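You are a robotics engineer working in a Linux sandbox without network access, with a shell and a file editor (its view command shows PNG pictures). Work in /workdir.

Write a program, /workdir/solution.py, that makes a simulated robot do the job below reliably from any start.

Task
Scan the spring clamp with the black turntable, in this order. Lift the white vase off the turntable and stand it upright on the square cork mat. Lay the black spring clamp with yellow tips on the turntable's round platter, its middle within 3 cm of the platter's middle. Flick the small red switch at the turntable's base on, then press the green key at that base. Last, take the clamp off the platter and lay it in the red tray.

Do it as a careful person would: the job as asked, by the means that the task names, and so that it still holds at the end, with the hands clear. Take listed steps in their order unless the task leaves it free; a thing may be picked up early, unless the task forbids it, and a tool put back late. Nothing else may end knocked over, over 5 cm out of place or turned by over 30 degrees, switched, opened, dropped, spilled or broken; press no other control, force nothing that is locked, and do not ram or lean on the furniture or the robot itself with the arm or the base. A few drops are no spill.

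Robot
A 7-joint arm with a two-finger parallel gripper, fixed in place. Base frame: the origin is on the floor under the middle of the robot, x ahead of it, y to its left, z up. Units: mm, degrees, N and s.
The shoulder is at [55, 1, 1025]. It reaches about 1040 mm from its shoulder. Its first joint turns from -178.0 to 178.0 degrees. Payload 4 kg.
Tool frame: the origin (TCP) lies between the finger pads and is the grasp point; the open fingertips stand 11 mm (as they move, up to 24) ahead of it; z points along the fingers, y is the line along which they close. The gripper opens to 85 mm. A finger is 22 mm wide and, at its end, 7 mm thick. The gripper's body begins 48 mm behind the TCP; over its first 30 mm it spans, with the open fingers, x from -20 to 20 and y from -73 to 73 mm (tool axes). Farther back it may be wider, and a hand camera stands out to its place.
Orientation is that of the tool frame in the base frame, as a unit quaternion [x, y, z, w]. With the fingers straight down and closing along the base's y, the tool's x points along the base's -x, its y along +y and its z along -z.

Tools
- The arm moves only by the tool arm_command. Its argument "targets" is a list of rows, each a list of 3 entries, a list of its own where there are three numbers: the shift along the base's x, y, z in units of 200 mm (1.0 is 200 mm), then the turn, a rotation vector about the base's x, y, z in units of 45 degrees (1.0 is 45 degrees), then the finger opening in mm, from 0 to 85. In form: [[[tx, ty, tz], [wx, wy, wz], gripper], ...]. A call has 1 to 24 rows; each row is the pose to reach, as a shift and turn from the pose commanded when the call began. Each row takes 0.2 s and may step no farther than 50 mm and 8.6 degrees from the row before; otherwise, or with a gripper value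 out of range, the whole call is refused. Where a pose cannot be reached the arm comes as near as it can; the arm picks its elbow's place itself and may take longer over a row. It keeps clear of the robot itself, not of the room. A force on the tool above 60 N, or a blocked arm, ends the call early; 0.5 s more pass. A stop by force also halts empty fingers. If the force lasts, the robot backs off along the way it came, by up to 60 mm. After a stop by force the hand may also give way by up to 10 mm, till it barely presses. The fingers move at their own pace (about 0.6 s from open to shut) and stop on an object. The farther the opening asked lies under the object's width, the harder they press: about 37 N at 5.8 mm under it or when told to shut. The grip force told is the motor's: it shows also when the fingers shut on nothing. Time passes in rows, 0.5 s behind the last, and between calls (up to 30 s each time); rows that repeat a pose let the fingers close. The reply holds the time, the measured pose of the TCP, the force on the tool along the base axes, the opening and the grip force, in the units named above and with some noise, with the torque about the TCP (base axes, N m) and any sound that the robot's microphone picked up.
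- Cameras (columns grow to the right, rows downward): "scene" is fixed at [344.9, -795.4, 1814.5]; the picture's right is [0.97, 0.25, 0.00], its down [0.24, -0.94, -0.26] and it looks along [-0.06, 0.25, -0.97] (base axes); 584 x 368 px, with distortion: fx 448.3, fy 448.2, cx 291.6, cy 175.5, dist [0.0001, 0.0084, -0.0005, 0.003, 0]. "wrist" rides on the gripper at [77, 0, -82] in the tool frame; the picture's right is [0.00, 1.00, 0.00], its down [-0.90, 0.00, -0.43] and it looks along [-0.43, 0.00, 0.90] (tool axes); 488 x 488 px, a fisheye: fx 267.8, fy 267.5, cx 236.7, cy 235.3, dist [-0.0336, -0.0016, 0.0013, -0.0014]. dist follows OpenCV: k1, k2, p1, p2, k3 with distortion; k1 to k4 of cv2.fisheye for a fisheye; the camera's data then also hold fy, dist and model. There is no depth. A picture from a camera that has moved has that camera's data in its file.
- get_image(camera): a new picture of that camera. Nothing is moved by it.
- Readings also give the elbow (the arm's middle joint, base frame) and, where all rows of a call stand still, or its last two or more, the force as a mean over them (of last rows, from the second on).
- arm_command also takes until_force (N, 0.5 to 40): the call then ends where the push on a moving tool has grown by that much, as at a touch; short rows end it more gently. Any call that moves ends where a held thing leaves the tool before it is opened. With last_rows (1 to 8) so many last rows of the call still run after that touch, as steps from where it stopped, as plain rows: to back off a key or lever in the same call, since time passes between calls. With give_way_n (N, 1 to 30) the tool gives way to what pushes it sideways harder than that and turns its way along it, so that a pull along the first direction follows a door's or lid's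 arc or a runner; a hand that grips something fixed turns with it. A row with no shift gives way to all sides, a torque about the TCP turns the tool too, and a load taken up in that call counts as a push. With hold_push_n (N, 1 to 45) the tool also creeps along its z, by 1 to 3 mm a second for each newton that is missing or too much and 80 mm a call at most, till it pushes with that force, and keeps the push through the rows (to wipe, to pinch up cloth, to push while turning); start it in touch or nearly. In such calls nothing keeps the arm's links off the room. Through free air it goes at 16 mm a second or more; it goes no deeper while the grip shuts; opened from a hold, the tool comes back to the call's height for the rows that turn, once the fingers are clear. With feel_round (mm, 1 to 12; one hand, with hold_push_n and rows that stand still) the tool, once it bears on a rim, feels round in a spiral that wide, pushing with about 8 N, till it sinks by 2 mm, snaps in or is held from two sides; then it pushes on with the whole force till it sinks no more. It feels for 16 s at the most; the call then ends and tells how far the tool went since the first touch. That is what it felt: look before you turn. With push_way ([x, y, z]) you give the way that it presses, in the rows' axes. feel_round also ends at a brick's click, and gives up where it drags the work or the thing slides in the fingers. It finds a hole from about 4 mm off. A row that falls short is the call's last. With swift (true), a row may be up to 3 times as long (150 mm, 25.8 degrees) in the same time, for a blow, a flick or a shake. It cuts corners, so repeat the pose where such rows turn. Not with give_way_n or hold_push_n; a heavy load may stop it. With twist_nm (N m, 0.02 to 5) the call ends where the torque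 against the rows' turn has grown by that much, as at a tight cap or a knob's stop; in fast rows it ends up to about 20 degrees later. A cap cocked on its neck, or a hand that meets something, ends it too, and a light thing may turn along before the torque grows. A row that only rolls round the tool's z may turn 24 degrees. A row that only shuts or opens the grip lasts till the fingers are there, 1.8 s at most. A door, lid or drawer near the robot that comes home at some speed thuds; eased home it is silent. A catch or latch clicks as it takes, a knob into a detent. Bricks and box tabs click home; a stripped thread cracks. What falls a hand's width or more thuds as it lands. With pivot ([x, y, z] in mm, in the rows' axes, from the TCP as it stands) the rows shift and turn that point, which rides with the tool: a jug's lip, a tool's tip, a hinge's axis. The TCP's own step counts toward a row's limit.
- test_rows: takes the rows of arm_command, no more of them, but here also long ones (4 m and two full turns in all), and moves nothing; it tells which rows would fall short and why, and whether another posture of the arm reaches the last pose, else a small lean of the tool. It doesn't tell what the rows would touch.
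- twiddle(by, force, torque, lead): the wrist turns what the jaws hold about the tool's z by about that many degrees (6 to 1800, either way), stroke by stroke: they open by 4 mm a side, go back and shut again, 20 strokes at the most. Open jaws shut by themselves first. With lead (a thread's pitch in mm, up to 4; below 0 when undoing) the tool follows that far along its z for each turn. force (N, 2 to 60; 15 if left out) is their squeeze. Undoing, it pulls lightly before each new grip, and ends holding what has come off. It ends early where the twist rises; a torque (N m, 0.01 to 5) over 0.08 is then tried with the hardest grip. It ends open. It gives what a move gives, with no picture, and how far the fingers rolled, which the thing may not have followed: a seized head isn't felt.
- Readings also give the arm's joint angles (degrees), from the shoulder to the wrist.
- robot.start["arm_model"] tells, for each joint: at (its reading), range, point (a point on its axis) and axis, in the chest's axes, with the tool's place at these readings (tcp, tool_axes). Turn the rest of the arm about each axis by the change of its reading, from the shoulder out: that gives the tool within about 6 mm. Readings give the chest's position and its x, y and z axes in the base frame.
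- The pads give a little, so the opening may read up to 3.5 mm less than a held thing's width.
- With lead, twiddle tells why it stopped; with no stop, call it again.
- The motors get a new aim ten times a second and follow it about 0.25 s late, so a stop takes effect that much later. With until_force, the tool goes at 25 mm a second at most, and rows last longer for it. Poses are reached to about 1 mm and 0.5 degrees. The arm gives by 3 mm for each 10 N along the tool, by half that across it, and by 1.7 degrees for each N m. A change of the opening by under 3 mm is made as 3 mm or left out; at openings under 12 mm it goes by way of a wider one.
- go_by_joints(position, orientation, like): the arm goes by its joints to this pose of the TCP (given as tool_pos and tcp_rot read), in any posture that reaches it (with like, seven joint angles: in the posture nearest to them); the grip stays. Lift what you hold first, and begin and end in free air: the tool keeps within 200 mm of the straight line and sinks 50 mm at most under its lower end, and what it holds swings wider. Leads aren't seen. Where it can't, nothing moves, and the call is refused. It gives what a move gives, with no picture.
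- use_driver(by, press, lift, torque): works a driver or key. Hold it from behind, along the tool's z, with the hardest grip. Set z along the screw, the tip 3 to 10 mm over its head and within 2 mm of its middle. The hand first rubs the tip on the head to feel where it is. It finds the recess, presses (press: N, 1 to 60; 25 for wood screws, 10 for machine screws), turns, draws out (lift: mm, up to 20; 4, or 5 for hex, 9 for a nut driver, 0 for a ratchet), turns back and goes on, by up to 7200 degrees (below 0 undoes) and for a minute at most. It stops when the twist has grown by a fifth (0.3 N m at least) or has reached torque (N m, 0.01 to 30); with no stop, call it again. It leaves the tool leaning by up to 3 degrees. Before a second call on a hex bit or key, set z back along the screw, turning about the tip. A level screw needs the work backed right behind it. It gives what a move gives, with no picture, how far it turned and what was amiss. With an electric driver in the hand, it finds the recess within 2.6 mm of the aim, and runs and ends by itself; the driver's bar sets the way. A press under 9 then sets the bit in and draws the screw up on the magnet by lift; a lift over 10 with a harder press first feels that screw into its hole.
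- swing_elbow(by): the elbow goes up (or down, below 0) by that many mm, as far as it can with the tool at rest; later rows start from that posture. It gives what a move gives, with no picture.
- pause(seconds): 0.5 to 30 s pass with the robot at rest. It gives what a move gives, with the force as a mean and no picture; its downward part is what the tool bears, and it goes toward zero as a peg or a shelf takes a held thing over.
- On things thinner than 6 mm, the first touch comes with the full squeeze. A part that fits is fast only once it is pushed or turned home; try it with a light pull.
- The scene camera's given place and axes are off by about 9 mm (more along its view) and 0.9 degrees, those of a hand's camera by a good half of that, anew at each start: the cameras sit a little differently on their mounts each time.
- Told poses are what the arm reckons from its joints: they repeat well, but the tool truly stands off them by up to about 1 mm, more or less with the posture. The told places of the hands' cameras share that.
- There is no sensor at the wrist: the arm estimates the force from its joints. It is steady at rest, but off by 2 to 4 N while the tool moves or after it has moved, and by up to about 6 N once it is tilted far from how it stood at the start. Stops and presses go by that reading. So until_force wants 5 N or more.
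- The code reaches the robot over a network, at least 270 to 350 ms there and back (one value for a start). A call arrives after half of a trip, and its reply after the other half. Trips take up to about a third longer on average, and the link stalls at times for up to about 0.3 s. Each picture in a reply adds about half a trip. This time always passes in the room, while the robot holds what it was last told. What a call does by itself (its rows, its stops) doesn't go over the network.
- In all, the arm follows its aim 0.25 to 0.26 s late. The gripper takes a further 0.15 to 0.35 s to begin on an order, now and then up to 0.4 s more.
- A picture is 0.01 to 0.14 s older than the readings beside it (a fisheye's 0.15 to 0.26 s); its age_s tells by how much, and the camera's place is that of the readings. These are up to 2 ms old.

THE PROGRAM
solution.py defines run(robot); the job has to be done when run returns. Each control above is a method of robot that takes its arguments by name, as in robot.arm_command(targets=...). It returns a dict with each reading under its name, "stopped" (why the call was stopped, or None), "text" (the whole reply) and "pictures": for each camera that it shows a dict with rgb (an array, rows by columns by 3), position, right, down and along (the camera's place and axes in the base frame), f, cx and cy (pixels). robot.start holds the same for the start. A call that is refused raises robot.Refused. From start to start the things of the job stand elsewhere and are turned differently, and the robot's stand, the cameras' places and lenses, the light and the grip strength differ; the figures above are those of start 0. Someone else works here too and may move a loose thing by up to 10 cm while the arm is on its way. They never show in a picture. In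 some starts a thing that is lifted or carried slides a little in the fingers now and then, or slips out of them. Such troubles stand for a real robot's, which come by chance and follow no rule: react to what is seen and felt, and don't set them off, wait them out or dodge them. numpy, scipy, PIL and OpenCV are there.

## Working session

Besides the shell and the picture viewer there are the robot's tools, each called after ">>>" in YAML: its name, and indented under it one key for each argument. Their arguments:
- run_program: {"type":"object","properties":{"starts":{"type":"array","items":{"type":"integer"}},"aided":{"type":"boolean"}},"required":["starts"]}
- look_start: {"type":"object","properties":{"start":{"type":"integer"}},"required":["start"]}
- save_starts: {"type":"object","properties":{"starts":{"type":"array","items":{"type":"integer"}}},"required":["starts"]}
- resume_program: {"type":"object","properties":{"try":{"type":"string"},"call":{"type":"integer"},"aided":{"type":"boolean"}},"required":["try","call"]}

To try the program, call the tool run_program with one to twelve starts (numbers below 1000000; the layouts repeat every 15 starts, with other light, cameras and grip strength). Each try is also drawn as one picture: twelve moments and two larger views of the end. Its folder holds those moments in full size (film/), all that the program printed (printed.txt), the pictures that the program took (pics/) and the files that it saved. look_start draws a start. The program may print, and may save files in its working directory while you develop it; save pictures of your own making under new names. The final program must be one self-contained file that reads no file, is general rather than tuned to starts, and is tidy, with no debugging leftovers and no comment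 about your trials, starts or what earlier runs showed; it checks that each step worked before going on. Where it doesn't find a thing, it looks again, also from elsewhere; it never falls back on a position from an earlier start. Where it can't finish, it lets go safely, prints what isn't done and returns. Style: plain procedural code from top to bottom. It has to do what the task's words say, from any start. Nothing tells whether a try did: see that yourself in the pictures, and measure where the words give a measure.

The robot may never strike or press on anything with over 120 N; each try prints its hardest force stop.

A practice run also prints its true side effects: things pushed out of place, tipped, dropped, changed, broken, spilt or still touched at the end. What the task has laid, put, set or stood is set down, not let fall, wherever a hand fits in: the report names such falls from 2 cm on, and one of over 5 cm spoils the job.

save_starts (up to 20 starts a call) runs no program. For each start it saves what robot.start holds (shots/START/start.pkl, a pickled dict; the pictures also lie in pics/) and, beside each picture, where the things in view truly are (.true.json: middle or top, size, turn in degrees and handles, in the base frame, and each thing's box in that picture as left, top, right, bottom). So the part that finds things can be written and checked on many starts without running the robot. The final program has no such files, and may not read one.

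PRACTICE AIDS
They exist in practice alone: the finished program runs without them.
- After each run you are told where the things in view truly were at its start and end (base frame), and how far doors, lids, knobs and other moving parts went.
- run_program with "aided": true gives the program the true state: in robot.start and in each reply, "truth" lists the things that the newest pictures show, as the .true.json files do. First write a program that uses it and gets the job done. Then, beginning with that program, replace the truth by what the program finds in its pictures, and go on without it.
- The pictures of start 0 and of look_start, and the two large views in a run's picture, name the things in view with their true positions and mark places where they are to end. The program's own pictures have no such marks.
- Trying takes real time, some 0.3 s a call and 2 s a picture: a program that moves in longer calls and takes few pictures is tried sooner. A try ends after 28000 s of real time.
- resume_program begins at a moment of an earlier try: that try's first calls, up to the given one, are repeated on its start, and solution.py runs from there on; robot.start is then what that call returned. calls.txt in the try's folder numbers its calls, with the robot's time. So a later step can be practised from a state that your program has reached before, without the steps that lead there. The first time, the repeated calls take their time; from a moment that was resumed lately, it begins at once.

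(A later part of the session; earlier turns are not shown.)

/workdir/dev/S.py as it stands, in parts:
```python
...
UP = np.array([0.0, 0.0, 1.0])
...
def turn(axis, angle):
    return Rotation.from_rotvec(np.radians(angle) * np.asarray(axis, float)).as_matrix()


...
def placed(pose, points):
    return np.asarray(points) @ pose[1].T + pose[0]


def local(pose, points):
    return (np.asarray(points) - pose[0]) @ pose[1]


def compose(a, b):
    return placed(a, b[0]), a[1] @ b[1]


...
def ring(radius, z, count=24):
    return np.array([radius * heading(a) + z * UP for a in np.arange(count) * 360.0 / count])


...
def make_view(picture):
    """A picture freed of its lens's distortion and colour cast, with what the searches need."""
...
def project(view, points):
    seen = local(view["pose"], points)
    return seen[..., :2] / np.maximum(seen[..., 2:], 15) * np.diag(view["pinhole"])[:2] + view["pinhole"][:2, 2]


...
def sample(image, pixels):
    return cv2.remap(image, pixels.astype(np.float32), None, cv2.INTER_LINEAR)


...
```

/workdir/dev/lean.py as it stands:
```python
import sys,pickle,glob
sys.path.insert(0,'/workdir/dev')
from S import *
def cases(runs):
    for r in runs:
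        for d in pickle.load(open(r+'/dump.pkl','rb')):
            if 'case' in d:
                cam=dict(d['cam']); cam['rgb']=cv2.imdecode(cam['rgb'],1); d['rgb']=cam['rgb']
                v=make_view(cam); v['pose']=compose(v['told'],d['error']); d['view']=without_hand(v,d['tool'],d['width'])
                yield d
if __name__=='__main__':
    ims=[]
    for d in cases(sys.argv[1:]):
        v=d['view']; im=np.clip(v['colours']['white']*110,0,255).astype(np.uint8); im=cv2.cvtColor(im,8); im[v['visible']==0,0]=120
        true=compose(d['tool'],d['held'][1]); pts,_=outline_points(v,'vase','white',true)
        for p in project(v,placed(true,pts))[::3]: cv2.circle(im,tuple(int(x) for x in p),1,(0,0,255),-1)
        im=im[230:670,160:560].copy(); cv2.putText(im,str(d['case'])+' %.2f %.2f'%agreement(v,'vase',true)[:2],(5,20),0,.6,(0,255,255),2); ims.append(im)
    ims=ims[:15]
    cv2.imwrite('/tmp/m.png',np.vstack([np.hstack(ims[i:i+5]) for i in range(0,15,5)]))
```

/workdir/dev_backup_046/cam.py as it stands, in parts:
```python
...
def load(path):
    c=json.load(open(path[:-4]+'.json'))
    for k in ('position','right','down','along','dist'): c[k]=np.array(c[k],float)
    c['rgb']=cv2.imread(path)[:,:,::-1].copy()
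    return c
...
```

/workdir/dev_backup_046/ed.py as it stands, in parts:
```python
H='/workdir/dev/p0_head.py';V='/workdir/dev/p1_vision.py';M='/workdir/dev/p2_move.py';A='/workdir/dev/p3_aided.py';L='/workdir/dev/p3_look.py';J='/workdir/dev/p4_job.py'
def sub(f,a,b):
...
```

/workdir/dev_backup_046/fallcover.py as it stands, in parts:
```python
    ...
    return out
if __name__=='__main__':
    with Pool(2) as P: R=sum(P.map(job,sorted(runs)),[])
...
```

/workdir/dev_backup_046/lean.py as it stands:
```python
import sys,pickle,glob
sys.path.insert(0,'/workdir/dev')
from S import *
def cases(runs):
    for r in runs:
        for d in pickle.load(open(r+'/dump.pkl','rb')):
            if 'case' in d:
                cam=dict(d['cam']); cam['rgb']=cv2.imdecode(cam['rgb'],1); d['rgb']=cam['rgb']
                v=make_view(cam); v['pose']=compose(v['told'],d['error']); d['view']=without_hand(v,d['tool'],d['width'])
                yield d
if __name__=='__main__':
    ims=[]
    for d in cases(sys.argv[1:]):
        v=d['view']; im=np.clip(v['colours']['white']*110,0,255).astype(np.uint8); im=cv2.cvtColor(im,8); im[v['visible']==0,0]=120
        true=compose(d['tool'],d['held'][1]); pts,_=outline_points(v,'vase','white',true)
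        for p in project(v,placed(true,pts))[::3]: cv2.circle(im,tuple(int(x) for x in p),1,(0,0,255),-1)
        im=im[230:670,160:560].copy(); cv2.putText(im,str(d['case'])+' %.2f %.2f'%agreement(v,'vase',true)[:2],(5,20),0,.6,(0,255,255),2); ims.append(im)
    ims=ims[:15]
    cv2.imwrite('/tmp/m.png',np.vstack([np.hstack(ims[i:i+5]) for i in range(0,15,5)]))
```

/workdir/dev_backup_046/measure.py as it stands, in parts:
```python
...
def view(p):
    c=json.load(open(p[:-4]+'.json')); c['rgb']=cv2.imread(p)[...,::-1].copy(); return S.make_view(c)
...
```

View /workdir/runs/046_start39/film.png

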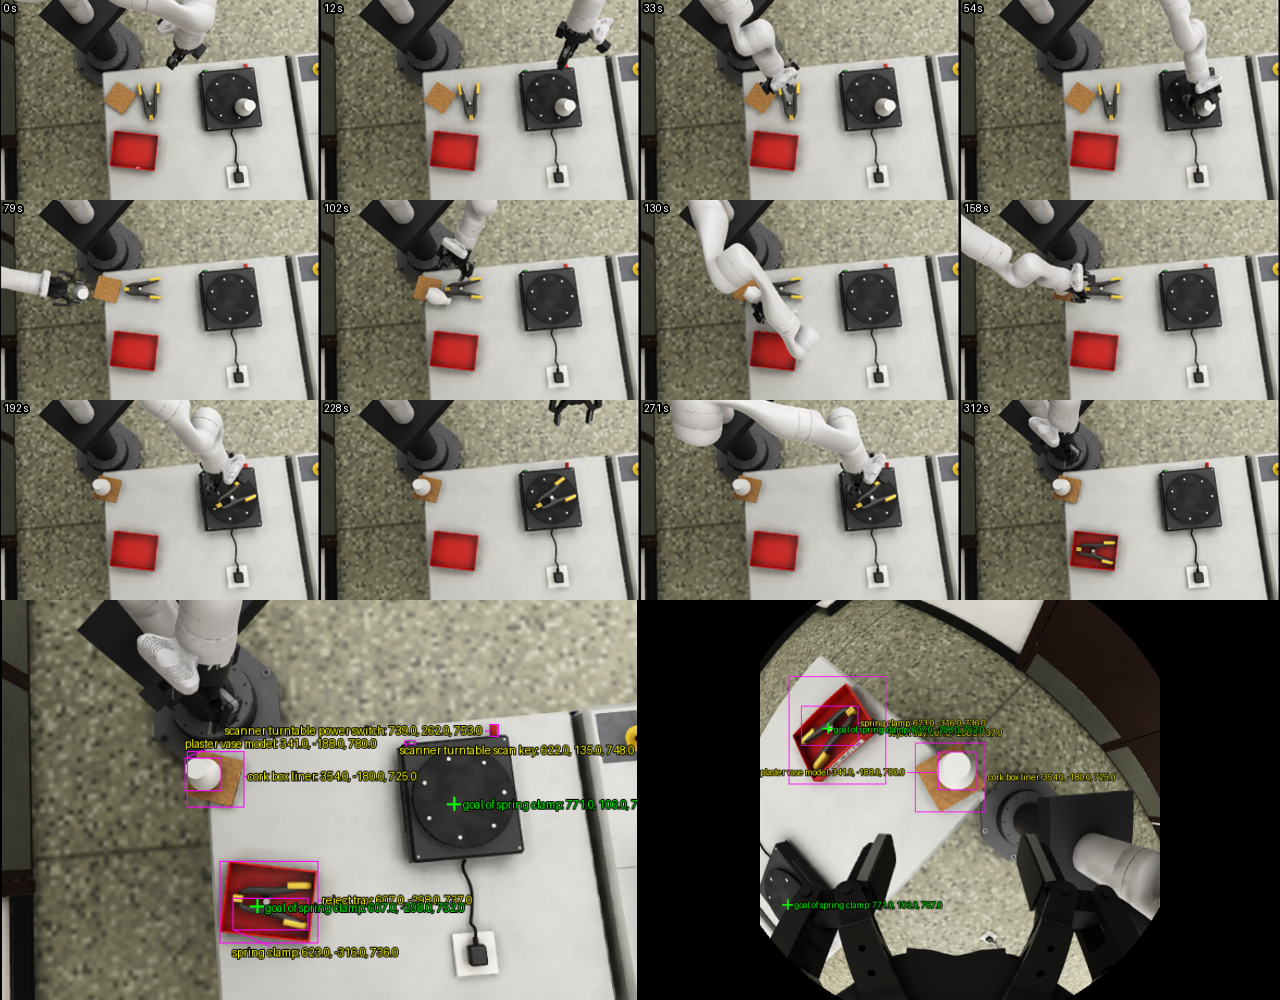

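```bash
cd /workdir && sed -n 20,50p runs/046_start39/calls.txt | cut -c1-260; ls runs/046_start39 runs/046_start39/film runs/046_start39/pics | head -80; cat dev/mont.py
```

```text
20 44.5 s arm_command
21 46.9 s arm_command
22 47.2 s get_image
23 50.4 s arm_command
24 50.7 s get_image
25 53.9 s arm_command
26 56.2 s arm_command
27 58.0 s arm_command
28 63.8 s arm_command
29 68.4 s arm_command
30 70.2 s arm_command
31 71.7 s arm_command
32 73.0 s arm_command
33 73.3 s get_image
34 79.3 s arm_command
35 79.6 s get_image
36 83.5 s arm_command
37 83.8 s get_image
38 86.2 s arm_command
39 88.6 s arm_command
40 90.8 s arm_command
41 96.3 s arm_command
42 96.6 s get_image
43 99.0 s arm_command
44 99.3 s get_image
45 101.8 s arm_command
46 106.3 s arm_command
47 106.6 s get_image
48 108.6 s arm_command
49 111.5 s arm_command
50 111.8 s get_image
runs/046_start39:
calls.txt
dump.pkl
film
film.png
log.txt
pics
printed.txt
solution.py

runs/046_start39/film:
00_0s.png
01_12s.png
02_33s.png
03_54s.png
04_79s.png
05_102s.png
06_130s.png
07_158s.png
08_192s.png
09_228s.png
10_271s.png
11_312s.png

runs/046_start39/pics:
000_scene.json
000_scene.png
000_wrist.json
000_wrist.png
001_scene.json
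001_scene.png
002_scene.json
002_scene.png
006_wrist.json
006_wrist.png
009_wrist.json
009_wrist.png
011_wrist.json
011_wrist.png
014_wrist.json
014_wrist.png
016_wrist.json
016_wrist.png
019_wrist.json
019_wrist.png
021_wrist.json
021_wrist.png
024_wrist.json
024_wrist.png
028_wrist.json
028_wrist.png
030_wrist.json
030_wrist.png
042_wrist.json
042_wrist.png
045_wrist.json
045_wrist.png
047_wrist.json
047_wrist.png
054_wrist.json
054_wrist.png
056_wrist.json
056_wrist.png
060_wrist.json
060_wrist.png
064_wrist.json
064_wrist.png
068_wrist.json
068_wrist.png
071_wrist.json
071_wrist.png
077_wrist.json
077_wrist.png
084_wrist.json
084_wrist.png
086_wrist.json
086_wrist.png
090_wrist.json
090_wrist.png
092_wrist.json
import sys,cv2,numpy as np
out=sys.argv[1]; cols=int(sys.argv[2]); sc=float(sys.argv[3])
ims=[]
for f in sys.argv[4:]:
    im=cv2.imread(f); im=cv2.resize(im,None,fx=sc,fy=sc,interpolation=cv2.INTER_CUBIC if sc>1 else cv2.INTER_AREA)
    cv2.putText(im,f.split('/')[-1][:-4] if len(f.split('/'))<4 else f.split('/')[-3][:14]+' '+f.split('/')[-1][:3],(3,14),0,0.45,(0,255,255),1); ims.append(im)
H=max(i.shape[0] for i in ims);W=max(i.shape[1] for i in ims)
ims=[cv2.copyMakeBorder(i,0,H-i.shape[0],0,W-i.shape[1],0) for i in ims]
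while len(ims)%cols: ims.append(np.zeros_like(ims[0]))
cv2.imwrite(out,np.vstack([np.hstack(ims[i:i+cols]) for i in range(0,len(ims),cols)]))
```

```bash
cd /workdir && python - <<'E'
import pickle,sys,numpy as np,cv2
sys.path.insert(0,'dev')
from S import *
D=pickle.load(open('runs/046_start39/dump.pkl','rb'))
ims=[]
for i in (11,12,13,14):
    d=D[i]; print(i,d['tool'][0].round(1),d['width'],[ (t['name'],t.get('centre'),t.get('tilt'),t.get('foot_top_z')) for t in d['truth'] if 'vase' in t['name']], d['held'] and placed(compose(d['tool'],d['held'][1]),[0,0,50]).round(1))
    ims.append(cv2.imdecode(d['cam']['rgb'],1)[...,::-1])
cv2.imwrite('/tmp/m.png',np.hstack(ims))
E
```

```text
11 [788.3 114.9 853.4] 85.2 [('plaster vase model', [822.0, 101.0, 837.0], 0, [787.0, 887.0])] None
12 [ 408.6 -176.7  801.4] 64.8 [('plaster vase model', [406.0, -185.0, 794.0], 30, [732.0, 855.0])] [ 408.3 -181.4  801.6]
13 [ 291.  -261.4  796.9] 64.8 [('plaster vase model', [299.0, -259.0, 789.0], 30, [727.0, 850.0])] [ 295.1 -259.   797.1]
14 [ 351.  -183.6  803.9] 64.8 [('plaster vase model', [359.0, -180.0, 795.0], 30, [734.0, 856.0])] [ 354.8 -180.8  804.1]
```

View /tmp/m.png

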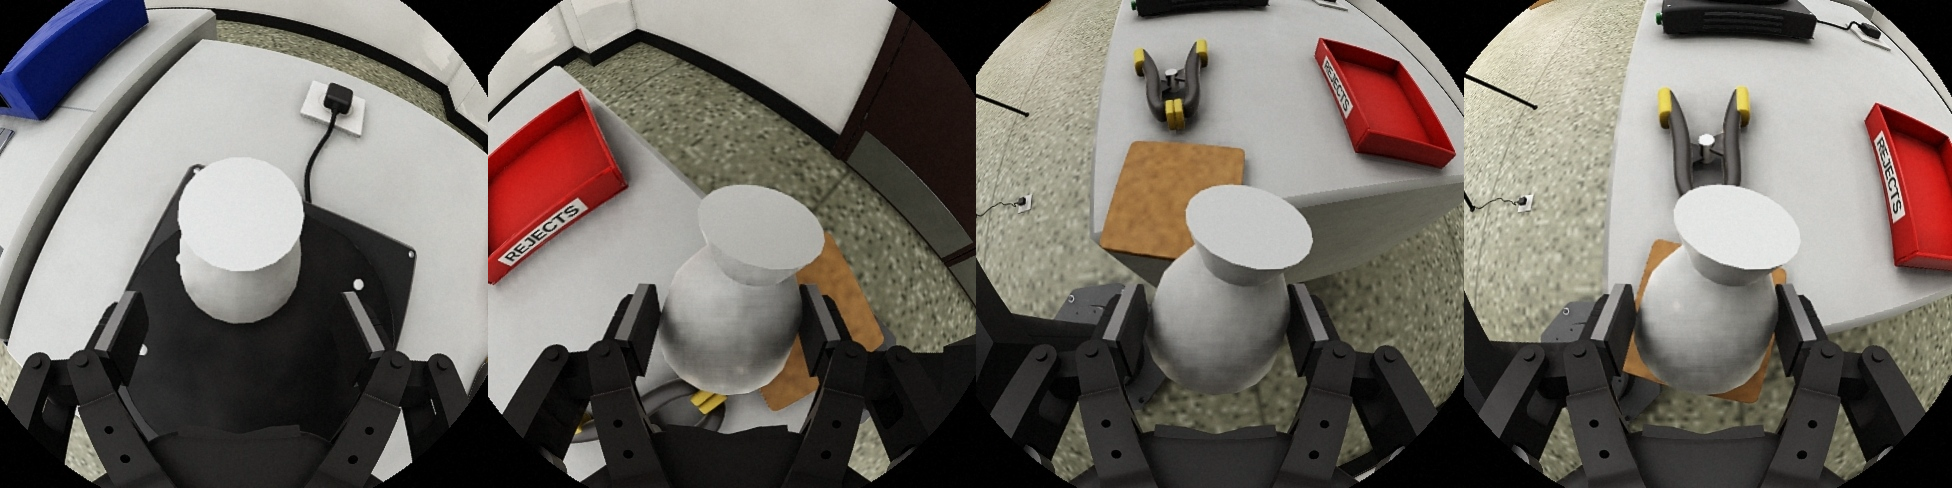

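```bash
cd /workdir && cat dev/p6_lean.py && python dev/lean.py runs/044_start4 && grep -h "pick vase ok\|stop:.*6[4-8]\.[0-9]$" runs/046_*/log.txt | cut -c1-30,100-200 | head -40; grep -h "pick vase ok" runs/046_*/log.txt; python - <<'E'
import pickle
D=pickle.load(open('runs/046_start39/dump.pkl','rb'))
print([t for t in D[12]['truth'] if 'vase' in t['name']])
E
```

```text
def _collect():
    locate('vase')
    grasp, _ = plan_grasp('vase', plan_vase_placing)
    az = bearing(grasp[1][:, 2]); out = []
    for slide, pitch, roll in CASES:
        travel(backed_off(shifted(grasp, 30 * UP), 90)); look('wrist')
        t = _true('vase')
        if t[1] > 5: break
        world['vase'] = flat_pose(*t[0][0][:2], 787, 0)
        nominal = tool_rotation(az, 45)
        rotation = turn(heading(az), roll) @ tool_rotation(az, 45 + pitch)
        belly = placed(world['vase'], VASE_BELLY)
        corner = belly + slide * UP - nominal @ [3, 0, 3] + nominal @ [-11, 0, 17]
        grasp = (corner - rotation @ [-11, 0, 17], rotation) if slide else (belly - rotation @ [3, 0, 3], rotation)
        travel(backed_off(grasp, 70)); move(grasp, 12, until_force=15); set_opening(0)
        grip = compose(inverse(tool_pose()), world['vase'])
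        believed = compose(inverse((belly - nominal @ [3, 0, 3], nominal)), world['vase'])
        arm['held'] = 'vase', grip
        move(shifted(grasp, 25 * UP), 8)
        _, goal = plan_vase_placing((placed(believed, -slide * UP), believed[1]))
        path = free_path(shifted(goal, 30 * UP))
        for part in (path[:len(path) // 2], path[len(path) // 2:]):
            follow(part + part[-1:]); look('wrist'); _D['dump'][-1].update(case=(slide, pitch, roll), believed=believed)
            log('CASE', slide, pitch, roll, arm['reading']['width'], _show('vase'))
        travel(shifted(grasp, 25 * UP)); lower_until_touch(grasp, 'vase'); let_go('vase')
STEPS = (STEPS[0], ('collect', _collect))
CASES = [(0, 0, 0), (0, 15, 0), (35, 0, 0), (40, 20, 0), (45, -20, 0), (40, 0, 11), (55, 25, -10), (55, -25, 8)]
  67.7  pick vase ok w 67.2 f 
  76.3   stop: stopped in row ded po [1.3, 0.5, -2.0] [439.5, 71.8, 763.8] 67.2
  67.4  pick vase ok w 67.2 f 
  73.1   stop: stopped in row ded po [-1.8, 1.4, -0.4] [473.5, 252.8, 768.7] 66.8
  71.8  pick vase ok w 66.3 f 
  80.9   stop: stopped in row ded po [-0.8, -1.9, 0.1] [447.3, -201.2, 767.1] 66.3
  85.1   stop: stopped in row ed pos [0.9, -1.5, 2.7] [447.4, -201.2, 767.1] 66.3
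  50.0  pick vase ok w 66.4 f 
  58.7   stop: stopped in row ded po [3.1, -0.6, 0.2] [197.0, -535.7, 764.9] 66.4
  71.7  pick vase ok w 67.2 f 
  79.4   stop: stopped in row ded po [0.7, 0.0, -1.0] [504.6, 161.0, 769.3] 66.5
  83.7   stop: stopped in row ed pos [0.9, 0.3, -0.9] [505.0, 160.8, 769.4] 66.5
  85.5   stop: stopped in row ed pos [1.3, 0.8, -0.7] [504.9, 160.8, 769.4] 66.5
  87.3   stop: stopped in row ed pos [1.2, 1.2, 0.2] [505.0, 160.5, 769.5] 66.5
  52.5  pick vase ok w 66.8 f 
  61.6   stop: stopped in row ded po [-0.8, -1.7, -0.9] [774.9, 125.9, 766.1] 66.8
  68.6  pick vase ok w 66.8 f 
  77.3   stop: stopped in row ded po [1.0, -2.1, -0.7] [533.3, -512.1, 764.2] 66.8
  54.1  pick vase ok w 67.6 f 
  62.7   stop: stopped in row ded po [-0.2, 0.0, 1.6] [633.4, 160.9, 766.9] 67.6
  58.0  pick vase ok w 67.5 f 
  83.5   stop: stopped in row ed pos [0.1, -0.8, -0.6] [351.2, -183.6, 792.8] 64.8
 129.9  pick vase ok w 62.7 f 
  51.5  pick vase ok w 67.2 f 
  60.7   stop: stopped in row ded po [-1.6, -1.2, 0.0] [368.0, -384.6, 761.8] 67.2
  52.2  pick vase ok w 67.6 f 
  62.1   stop: stopped in row ded po [-1.3, 1.1, 1.8] [539.5, -458.5, 764.6] 67.6
  69.9  pick vase ok w 66.8 f 
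  78.4   stop: stopped in row ded po [-0.2, -0.6, -3.8] [509.6, -260.6, 765.9] 66.4
  67.7  pick vase ok w 67.2 f 32.7
  67.4  pick vase ok w 67.2 f 34.9
  71.8  pick vase ok w 66.3 f 39.7
  50.0  pick vase ok w 66.4 f 30.8
  71.7  pick vase ok w 67.2 f 33.1
  52.5  pick vase ok w 66.8 f 29.8
  68.6  pick vase ok w 66.8 f 22.0
  54.1  pick vase ok w 67.6 f 28.8
  58.0  pick vase ok w 67.5 f 27.9
 129.9  pick vase ok w 62.7 f 27.9
  51.5  pick vase ok w 67.2 f 35.2
  52.2  pick vase ok w 67.6 f 42.9
  69.9  pick vase ok w 66.8 f 33.9
[{'name': 'plaster vase model', 'centre': [406.0, -185.0, 794.0], 'size': [68.0, 68.0, 100.0], 'yaw': 68.0, 'tilt': 30, 'foot_top_z': [732.0, 855.0]}]
```

View /tmp/m.png

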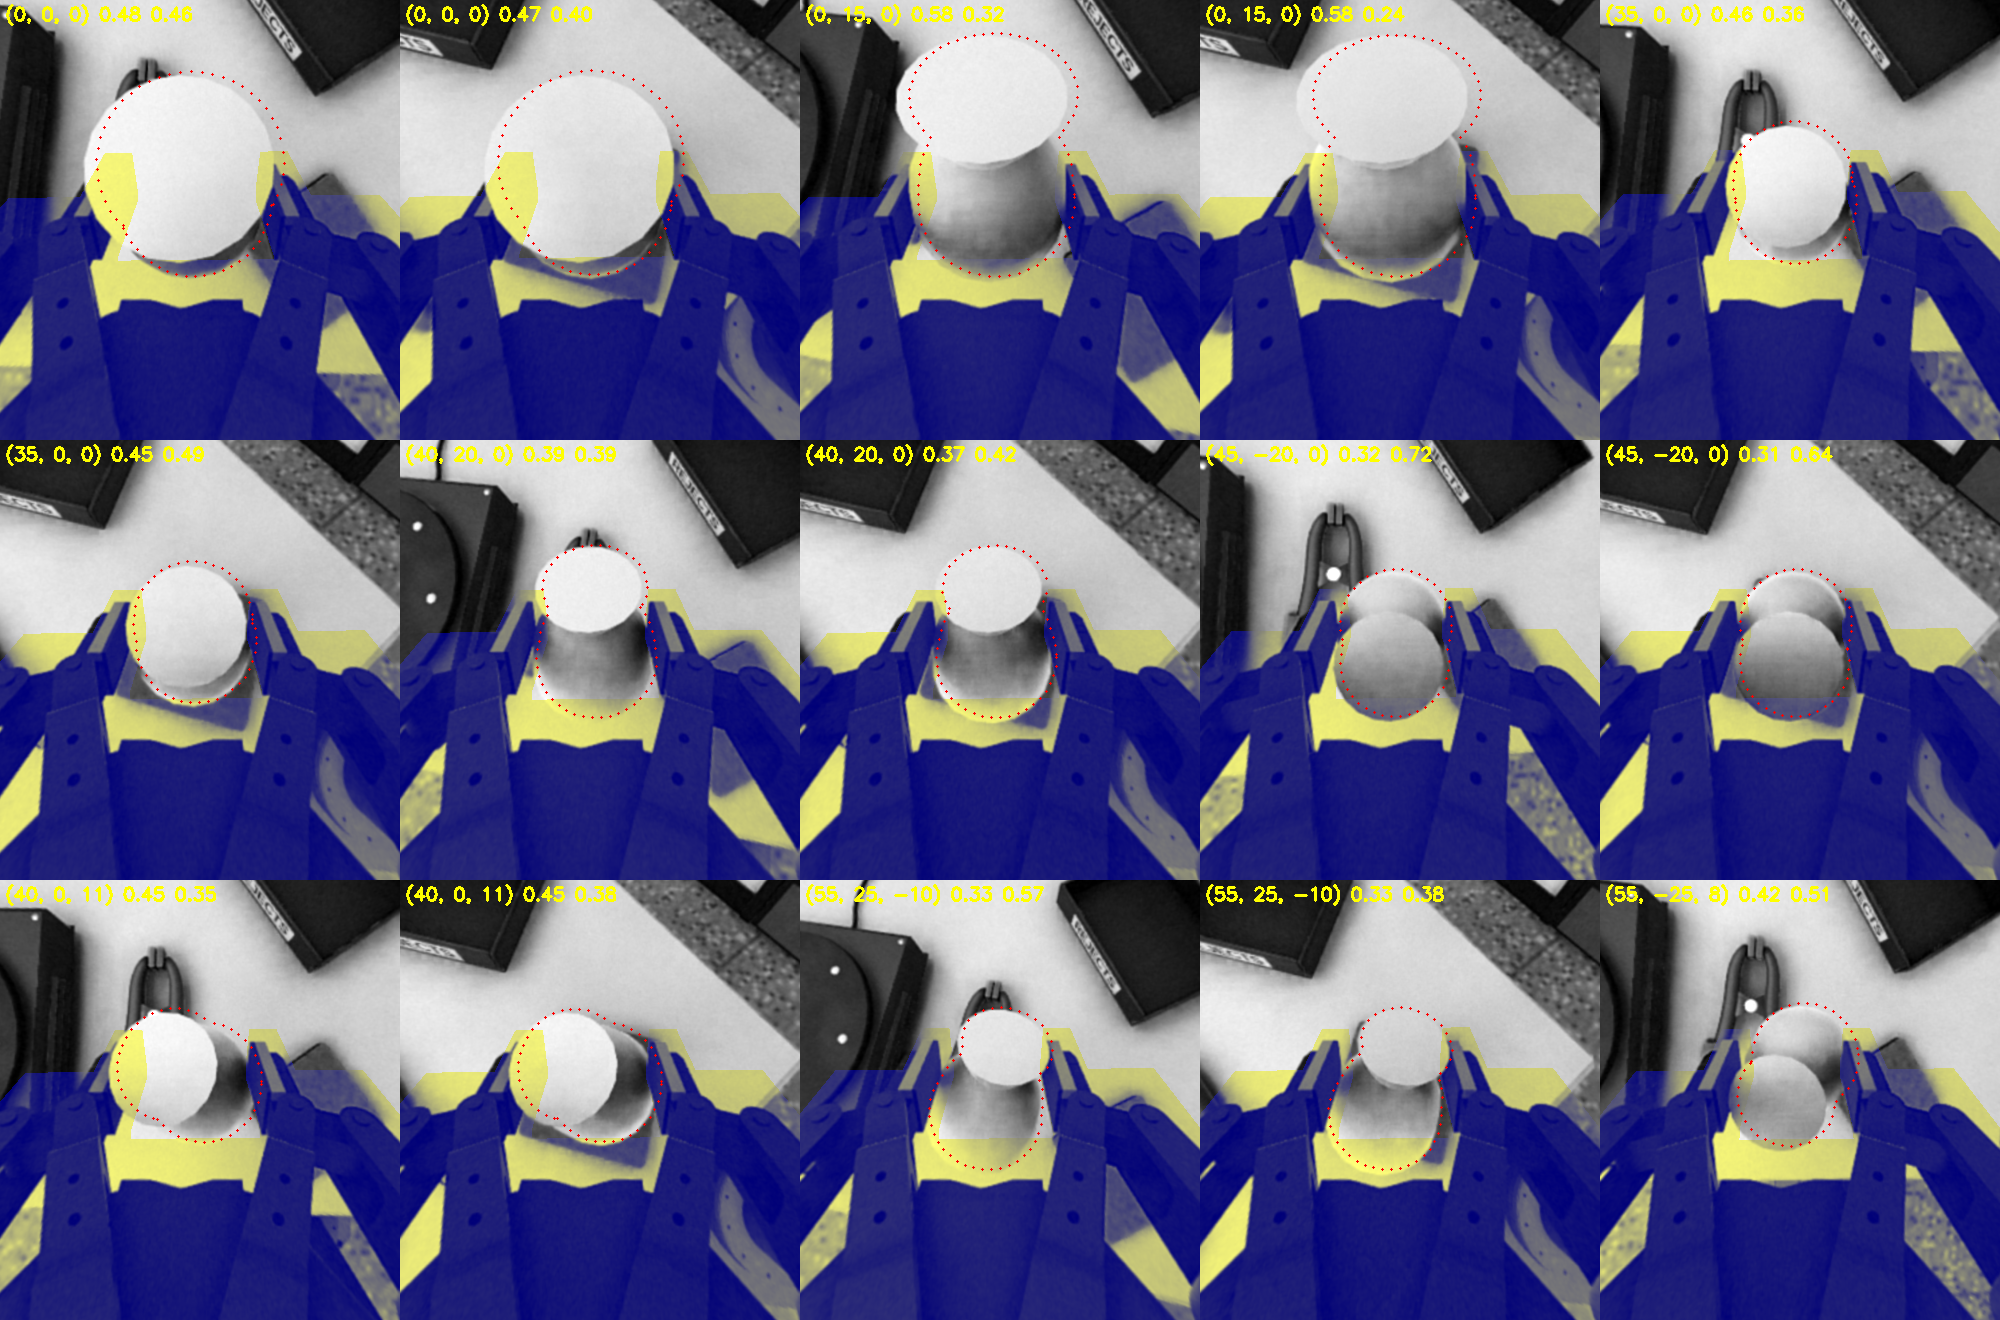

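```bash
cd /workdir && cat > dev/inhand.py <<'E'
import sys,pickle,glob,time
sys.path.insert(0,'/workdir/dev')
from S import *

def held_vase_rims(view, tool, values):
    """For rows of (height held at, shift along the pads, shift across, pitch, roll): the vase's poses in the
    tool frame, and its lip and its belly in the picture as complex pixels."""
    rotations = Rotation.from_euler("YX", values[:, 3:], degrees=True).as_matrix()
    feet = np.einsum("nij,nj->ni", rotations, values[:, [1, 2, 0]] * [1, 1, -1])
    circle = ring(1, 0, 32)
    lips = feet[:, None] + (20 * circle + 100 * UP) @ rotations.transpose(0, 2, 1)
    middles = feet + 38 * rotations[:, :, 2]
    sights = local(tool, view["pose"][0]) - middles
    near = np.minimum(34.2 / np.linalg.norm(sights, axis=1), 0.9)[:, None, None]
    across = np.cross(sights[:, None], circle @ turn([0, 1, 0], -40).T)
    across *= 34.2 / np.sqrt(1 - near ** 2) / np.linalg.norm(across, axis=2, keepdims=True)
    rims = project(view, placed(tool, np.stack([lips, middles[:, None] + across], axis=1))) @ [1, 1j]
    return feet, rotations, rims

def vase_in_hand(view, tool, seed=0):
    slope = cv2.Sobel(view["grey"], -1, 1, 0) + 1j * cv2.Sobel(view["grey"], -1, 0, 1)
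    edges = slope ** 2 / (np.abs(slope) ** 2 + EPS ** 2)
    random = np.random.default_rng(seed)
    low, high = np.array([[20, -25, -4, 75, -22], [100, 25, 4, 175, 22]])
    values = random.uniform(low, high, (N0, 5))
    for blur in BLURS:
        feet, rotations, rims = held_vase_rims(view, tool, values)
        along = np.roll(rims, 1, axis=2) - np.roll(rims, -1, axis=2)
        field = cv2.GaussianBlur(np.dstack([edges.real, edges.imag]), (0, 0), blur)
        met = sample(field, np.stack([rims.real, rims.imag], -1).reshape(len(rims), -1, 2)) @ [1, 1j]
        met = -(met.reshape(rims.shape) * np.conj(along / np.abs(along)) ** 2).real
        lip = rims[:, 0] - rims[:, 0].mean(axis=1, keepdims=True)
        met[:, 1] *= np.abs(rims[:, 1] - rims[:, 0].mean(axis=1, keepdims=True)) > 1.05 * np.abs(lip).max(axis=1, keepdims=True)
        marks = met.mean(axis=2) @ [1, WB]
        order = np.argsort(-marks)
        best = (feet[order[0]], rotations[order[0]]), values[order[0]], rims[order[0]], met[order[0]].mean(axis=1)
        kept = values[order[:KEEP]]
        values = np.clip(np.vstack([kept, random.normal(np.repeat(kept, 25, axis=0), blur * (high - low) / SC)]), low, high)
    return best
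EPS,N0,BLURS,WB,KEEP,SC=0.02,20000,(8,6,4,3,2,2,1.5,1.5),1.0,200,150
def cases():
    for r in sorted(glob.glob('runs/04[456]_*'))+sys.argv[1:]:
        for i,d in enumerate(pickle.load(open(r+'/dump.pkl','rb'))):
            t=[t for t in d['truth'] or [] if 'vase' in t['name']]
            if d['held'] and d['held'][0]=='vase' and t and d['width']>44 and d['cam']['model']=='fisheye':
                cam=dict(d['cam']); cam['rgb']=cv2.imdecode(cam['rgb'],1)
                v=make_view(cam); v['pose']=compose(v['told'],d['error']); d['view']=v; d['t']=t[0]; d['id']=r[5:]+':%d'%i
                yield d
if __name__=='__main__':
    ims=[]
    for d in cases():
        t0=time.time(); g,val,rims,q=vase_in_hand(d['view'],d['tool']); p=compose(d['tool'],g)
        e=placed(p,[0,0,50])-d['t']['centre']; tilt=np.degrees(np.arccos(p[1][2,2]))
        bad=np.linalg.norm(e)>7 or abs(tilt-d['t']['tilt'])>7
        print(d['id'],d['width'],val.round(),'q',q.round(2),'err',e.round(),'tilt %.0f true %s'%(tilt,d['t']['tilt']),'%.1fs'%(time.time()-t0),'BAD' if bad else '')
        if bad:
            im=cv2.cvtColor(np.clip(d['view']['grey']*220,0,255).astype(np.uint8),8)
            for z in rims.ravel(): cv2.circle(im,(int(z.real),int(z.imag)),2,(0,0,255),-1)
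            im=im[180:620,160:560].copy(); cv2.putText(im,d['id'],(5,20),0,.6,(0,255,255),2); ims.append(im)
    ims=(ims+[np.zeros((440,400,3),np.uint8)]*15)[:15]
    cv2.imwrite('/tmp/m.png',np.vstack([np.hstack(ims[i:i+5]) for i in range(0,15,5)]))
E
python dev/inhand.py
```

```text
044_start13:11 67.2 [ 48. -24.   4.  75.  16.] q [ 0.68 -0.01] err [ -4.  -1. -36.] tilt 75 true 14 0.5s BAD
044_start13:12 67.2 [ 22.  15.  -3.  94. -20.] q [0.86 0.26] err [-5.  5. 16.] tilt 45 true 0 0.5s BAD
044_start13:14 67.2 [ 34.  -7.  -2. 121.  -1.] q [0.76 0.42] err [ 1. -1. -1.] tilt 25 true 26 0.4s 
044_start13:15 67.2 [ 23.   3.  -2.  93. -20.] q [0.87 0.36] err [-10.   4.   7.] tilt 45 true 15 0.5s BAD
044_start13:17 58.9 [ 69.  14.   4. 169. -10.] q [0.34 0.66] err [-1.  5. -2.] tilt 22 true 14 0.5s BAD
044_start13:18 58.9 [ 24.  -2.   2.  92. -21.] q [0.83 0.34] err [-18.   3.  36.] tilt 47 true 0 0.5s BAD
044_start13:20 57.3 [ 51. -25.  -2.  75.  22.] q [0.94 0.31] err [ 7. -2.  3.] tilt 57 true 13 0.4s BAD
044_start13:21 57.3 [ 29.  -5.   2.  87. -17.] q [0.84 0.41] err [  9. -14.  34.] tilt 51 true 20 0.4s BAD
044_start13:23 55.7 [ 42. -10.  -2.  80.  22.] q [0.95 0.47] err [ 8.  1. 23.] tilt 65 true 11 0.5s BAD
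044_start13:24 55.7 [40. -8. -2. 81. 21.] q [0.64 0.48] err [ 6.  3. 27.] tilt 57 true 20 0.4s BAD
044_start13:26 58.0 [49.  6. -3. 75. 22.] q [0.97 0.3 ] err [-5.  3. 31.] tilt 60 true 7 0.5s BAD
044_start13:27 58.0 [ 30.  -8.  -4.  88. -22.] q [0.89 0.28] err [ 13. -12.  34.] tilt 50 true 11 0.5s BAD
044_start13:29 52.4 [ 54. -25.  -3.  75.  22.] q [0.85 0.39] err [ 9. -4. 15.] tilt 58 true 17 0.5s BAD
044_start13:30 52.4 [ 32.   2.  -0.  86. -20.] q [0.81 0.39] err [  9. -15.  49.] tilt 52 true 27 0.5s BAD
044_start13:32 52.9 [ 41. -11.   1.  80.  21.] q [0.97 0.54] err [ 6. -1. 33.] tilt 65 true 15 0.4s BAD
044_start13:33 52.9 [ 41. -12.   0.  80.  22.] q [0.61 0.61] err [ 4.  4. 32.] tilt 58 true 26 0.4s BAD
044_start4:11 67.2 [ 36.  -6.  -3. 138.  -1.] q [0.85 0.25] err [ 0.  2. -1.] tilt 10 true 13 0.4s 
044_start4:12 67.2 [ 34.  -1.   1. 133.   3.] q [0.84 0.14] err [-3.  1.  0.] tilt 4 true 0 0.4s 
044_start4:14 67.2 [ 34.  -5.  -2. 121.   0.] q [0.78 0.48] err [-2.  2. -1.] tilt 24 true 25 0.4s 
044_start4:15 67.2 [33. -6. -2. 87. 22.] q [0.62 0.56] err [  9.   1. -10.] tilt 52 true 15 0.4s BAD
044_start4:17 59.3 [ 72.  -5.  -3. 139.  -0.] q [0.74 0.33] err [ 1.  3. -3.] tilt 8 true 13 0.4s 
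044_start4:18 59.3 [ 70.  -5.  -3. 139.  -1.] q [0.84 0.31] err [ 4.  0. -1.] tilt 4 true 0 0.5s 
044_start4:20 57.1 [ 74. -11.  -2. 116.   0.] q [0.85 0.42] err [-1.  2. -2.] tilt 27 true 28 0.4s 
044_start4:21 57.1 [ 73. -11.  -2. 117.   0.] q [0.82 0.44] err [ 1.  1. -2.] tilt 18 true 20 0.4s 
044_start4:23 54.7 [ 80.   5.  -3. 154.   0.] q [0.72 0.31] err [-2.  2. -1.] tilt 8 true 8 0.4s 
044_start4:24 54.7 [ 48. -16.  -3.  78.  19.] q [0.38 0.57] err [ 3.  1. 16.] tilt 59 true 20 0.5s BAD
044_start4:26 58.1 [ 90.   1.   0. 150. -21.] q [0.39 0.47] err [  1.  14. -13.] tilt 22 true 18 0.4s BAD
044_start4:27 58.1 [ 72.  -4.  -4. 138.  18.] q [0.77 0.37] err [-2. -4.  2.] tilt 18 true 11 0.4s 
044_start4:29 52.3 [ 88. -11.   1. 110. -12.] q [0.79 0.42] err [-3.  3. -2.] tilt 34 true 33 0.5s 
044_start4:30 52.3 [ 87. -11.   1. 109. -12.] q [0.69 0.44] err [-0.  3. -1.] tilt 28 true 27 0.5s 
044_start4:32 52.1 [ 72.   5.  -3. 107.  -6.] q [0.64 0.25] err [-19.   9.  28.] tilt 49 true 15 0.4s BAD
044_start4:33 52.1 [ 86. -10.  -0. 145.  -1.] q [0.58 0.52] err [ 3. -0.  3.] tilt 9 true 26 0.4s BAD
045_start10:15 60.8 [41.  2. -1. 79. 15.] q [0.83 0.5 ] err [  8. -10.  15.] tilt 58 true 1 0.4s BAD
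045_start10:16 60.8 [48. -4. -4. 75. 14.] q [0.82 0.46] err [ 7. -7.  6.] tilt 61 true 1 0.4s BAD
045_start10:17 60.8 [ 23.  14.  -0.  91. -18.] q [0.84 0.32] err [-13. -11.  37.] tilt 47 true 1 0.4s BAD
045_start10:25 61.2 [ 38.   9.  -3.  83. -22.] q [0.73 0.41] err [-5. -1. 33.] tilt 56 true 11 0.4s BAD
045_start10:26 60.8 [ 20.  15.  -3.  94. -21.] q [0.82 0.25] err [-11.  -2.  49.] tilt 46 true 10 0.4s BAD
045_start10:27 60.8 [ 68.  -4.  -4. 137.  12.] q [0.8  0.31] err [-2. -1. -0.] tilt 12 true 10 0.4s 
045_start10:28 60.8 [ 33.  -6.  -4.  83. -12.] q [0.8  0.29] err [14. -3. 25.] tilt 53 true 10 0.4s BAD
045_start10:29 60.5 [35.  9. -1. 84. 22.] q [0.81 0.51] err [ 0.  5. 35.] tilt 54 true 10 0.5s BAD
045_start10:37 60.8 [20. 18.  4. 94. 21.] q [0.96 0.28] err [-12.   6.  47.] tilt 45 true 19 0.4s BAD
045_start10:38 58.5 [26. 14.  3. 91. 22.] q [0.97 0.41] err [-12.   3.  42.] tilt 48 true 17 0.4s BAD
045_start10:39 58.5 [ 31.   1.  -3.  88. -22.] q [0.65 0.48] err [-5. -5. 28.] tilt 51 true 17 0.5s BAD
045_start10:44 67.2 [ 24.   9.  -2.  91. -18.] q [0.84 0.29] err [-9. -4.  9.] tilt 46 true 0 0.4s BAD
045_start10:56 63.5 [ 55.  -8.   0. 105.  -0.] q [0.87 0.45] err [ 0.  1. -1.] tilt 1 true 1 0.4s 
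045_start10:71 66.8 [27.  5.  3. 90. 21.] q [0.81 0.27] err [7. 8. 5.] tilt 49 true 0 0.4s BAD
045_start4:17 67.7 [ 23. -11.  -2.  90. -11.] q [0.72 0.28] err [ 7. 21. -3.] tilt 46 true 0 0.4s BAD
045_start4:29 62.9 [ 44. -11.  -2.  79.  12.] q [0.91 0.41] err [-3. -0.  6.] tilt 20 true 1 0.4s BAD
045_start4:37 62.4 [36. 12. -4. 82.  8.] q [0.98 0.47] err [-7.  6. 33.] tilt 54 true 34 0.4s BAD
045_start4:38 62.4 [ 46. -21.  -3.  77.   7.] q [0.93 0.61] err [-2. 16. -0.] tilt 59 true 34 0.4s BAD
045_start4:39 62.4 [ 97. -12.  -1. 145.  -1.] q [0.54 0.51] err [ -1.  21. -28.] tilt 10 true 35 0.5s BAD
045_start7:13 61.6 [55. -9. -1. 75. 11.] q [0.6  0.94] err [ 6. -1. -2.] tilt 61 true 0 0.5s BAD
045_start7:14 61.6 [ 56. -10.  -0.  75.  10.] q [0.39 0.93] err [ 5. -2. -3.] tilt 61 true 0 0.5s BAD
045_start7:15 61.6 [ 44.  -4.   1.  76. -22.] q [0.79 0.5 ] err [  2. -13.   7.] tilt 62 true 1 0.4s BAD
045_start7:23 60.4 [ 70. -13.  -4. 129.  10.] q [0.89 0.39] err [ 2. -2. -2.] tilt 12 true 16 0.4s 
045_start7:24 60.4 [ 68. -11.  -3. 123.   9.] q [0.89 0.35] err [-1.  0.  0.] tilt 15 true 16 0.5s 
045_start7:25 60.4 [ 70. -14.  -4. 130.  10.] q [0.88 0.44] err [ 3. -4. -2.] tilt 11 true 15 0.4s 
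045_start7:26 60.4 [ 70. -12.  -3. 127.  11.] q [0.91 0.35] err [ 2.  1. -2.] tilt 14 true 15 0.4s 
045_start7:27 60.4 [ 30. -11.  -2.  81.  -7.] q [0.8  0.53] err [ 4. 15. 22.] tilt 54 true 15 0.4s BAD
045_start7:35 64.0 [ 58.  -6.   4. 137.  -6.] q [0.9  0.24] err [ 2. -3.  0.] tilt 6 true 6 0.5s 
045_start7:36 64.0 [ 58.  -6.   4. 137.  -6.] q [0.87 0.2 ] err [ 2. -3. -0.] tilt 6 true 6 0.5s 
045_start7:37 64.0 [ 57.  -8.   1. 141. -10.] q [0.84 0.29] err [ 4. -4.  2.] tilt 11 true 6 0.5s 
045_start7:45 45.2 [100. -14.   2. 141.   1.] q [0.65 0.56] err [ 2. -4.  2.] tilt 5 true 0 0.4s 
045_start7:49 67.6 [22. 11.  2. 80. -2.] q [0.62 0.92] err [ 6. 10. 11.] tilt 55 true 0 0.5s BAD
045_start7:57 49.6 [ 86.  10.   2. 126.   3.] q [0.6  0.36] err [-1. -3. -8.] tilt 11 true 0 0.5s BAD
045_start7:58 49.6 [ 85.  17.   2. 105.   2.] q [0.7  0.29] err [-15.   6.   3.] tilt 31 true 0 0.5s BAD
045_start7:59 49.6 [ 72.   5.  -1. 160.  -5.] q [0.76 0.38] err [ 13. -17.   3.] tilt 25 true 1 0.5s BAD
045_start7:60 49.6 [ 84.  11.   2. 123.   1.] q [0.68 0.34] err [ 1. -3. -7.] tilt 12 true 1 0.5s BAD
045_start7:61 49.6 [40. -1.  2. 75. -3.] q [0.71 0.54] err [ 7. 24. 29.] tilt 60 true 1 0.5s BAD
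046_start22:14 67.2 [20. 14.  3. 75.  2.] q [0.22 0.53] err [  8. -12.  12.] tilt 60 true 0 0.4s BAD
046_start31:12 66.8 [20. 10. -4. 92.  4.] q [0.73 0.87] err [-5.  9. 16.] tilt 43 true 3 0.4s BAD
046_start32:12 66.3 [ 37.   5.   3. 127.  -1.] q [0.6  0.21] err [-2.  6. -1.] tilt 8 true 4 0.5s 
046_start33:12 66.4 [ 35.   1.   1. 130.   2.] q [0.84 0.08] err [ 2.  3. -0.] tilt 6 true 0 0.4s 
046_start34:12 67.2 [20. 12. -4. 86.  1.] q [0.37 0.81] err [-2. 10. 14.] tilt 49 true 1 0.4s BAD
046_start35:12 66.8 [35. 12.  3. 82. 19.] q [0.74 0.31] err [-2.  1.  5.] tilt 54 true 0 0.4s BAD
046_start36:14 66.8 [ 34.   3.  -3. 128.  -2.] q [0.78 0.25] err [2. 5. 1.] tilt 8 true 0 0.5s BAD
046_start38:12 67.6 [45.  7.  1. 78. -4.] q [0.69 0.18] err [-0. -4. -5.] tilt 57 true 0 0.4s BAD
046_start39:12 64.8 [ 53. -11.   3. 106.  -9.] q [0.83 0.4 ] err [-0.  1. -1.] tilt 30 true 30 0.4s 
046_start39:13 64.8 [ 54. -13.   3. 107.  -9.] q [0.88 0.36] err [ 1.  1. -2.] tilt 29 true 30 0.4s 
046_start39:14 64.8 [ 62. -24.   4. 112.  -9.] q [0.57 0.43] err [  6.   6. -12.] tilt 24 true 30 0.4s BAD
046_start39:21 62.7 [ 60. -15.  -1. 116.  -2.] q [0.81 0.38] err [ 1.  2. -1.] tilt 9 true 11 0.4s 
046_start40:12 67.2 [ 23.   3.  -3.  92. -18.] q [0.86 0.33] err [-10.  -9.   3.] tilt 45 true 0 0.4s BAD
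046_start41:12 67.6 [ 47. -13.  -4.  75.  -8.] q [0.75 0.16] err [  4.   3. -25.] tilt 61 true 0 0.4s BAD
046_start42:12 66.4 [ 20. -22.  -2. 170.  16.] q [0.02 0.85] err [ 9.  2. 21.] tilt 38 true 2 0.5s BAD
```

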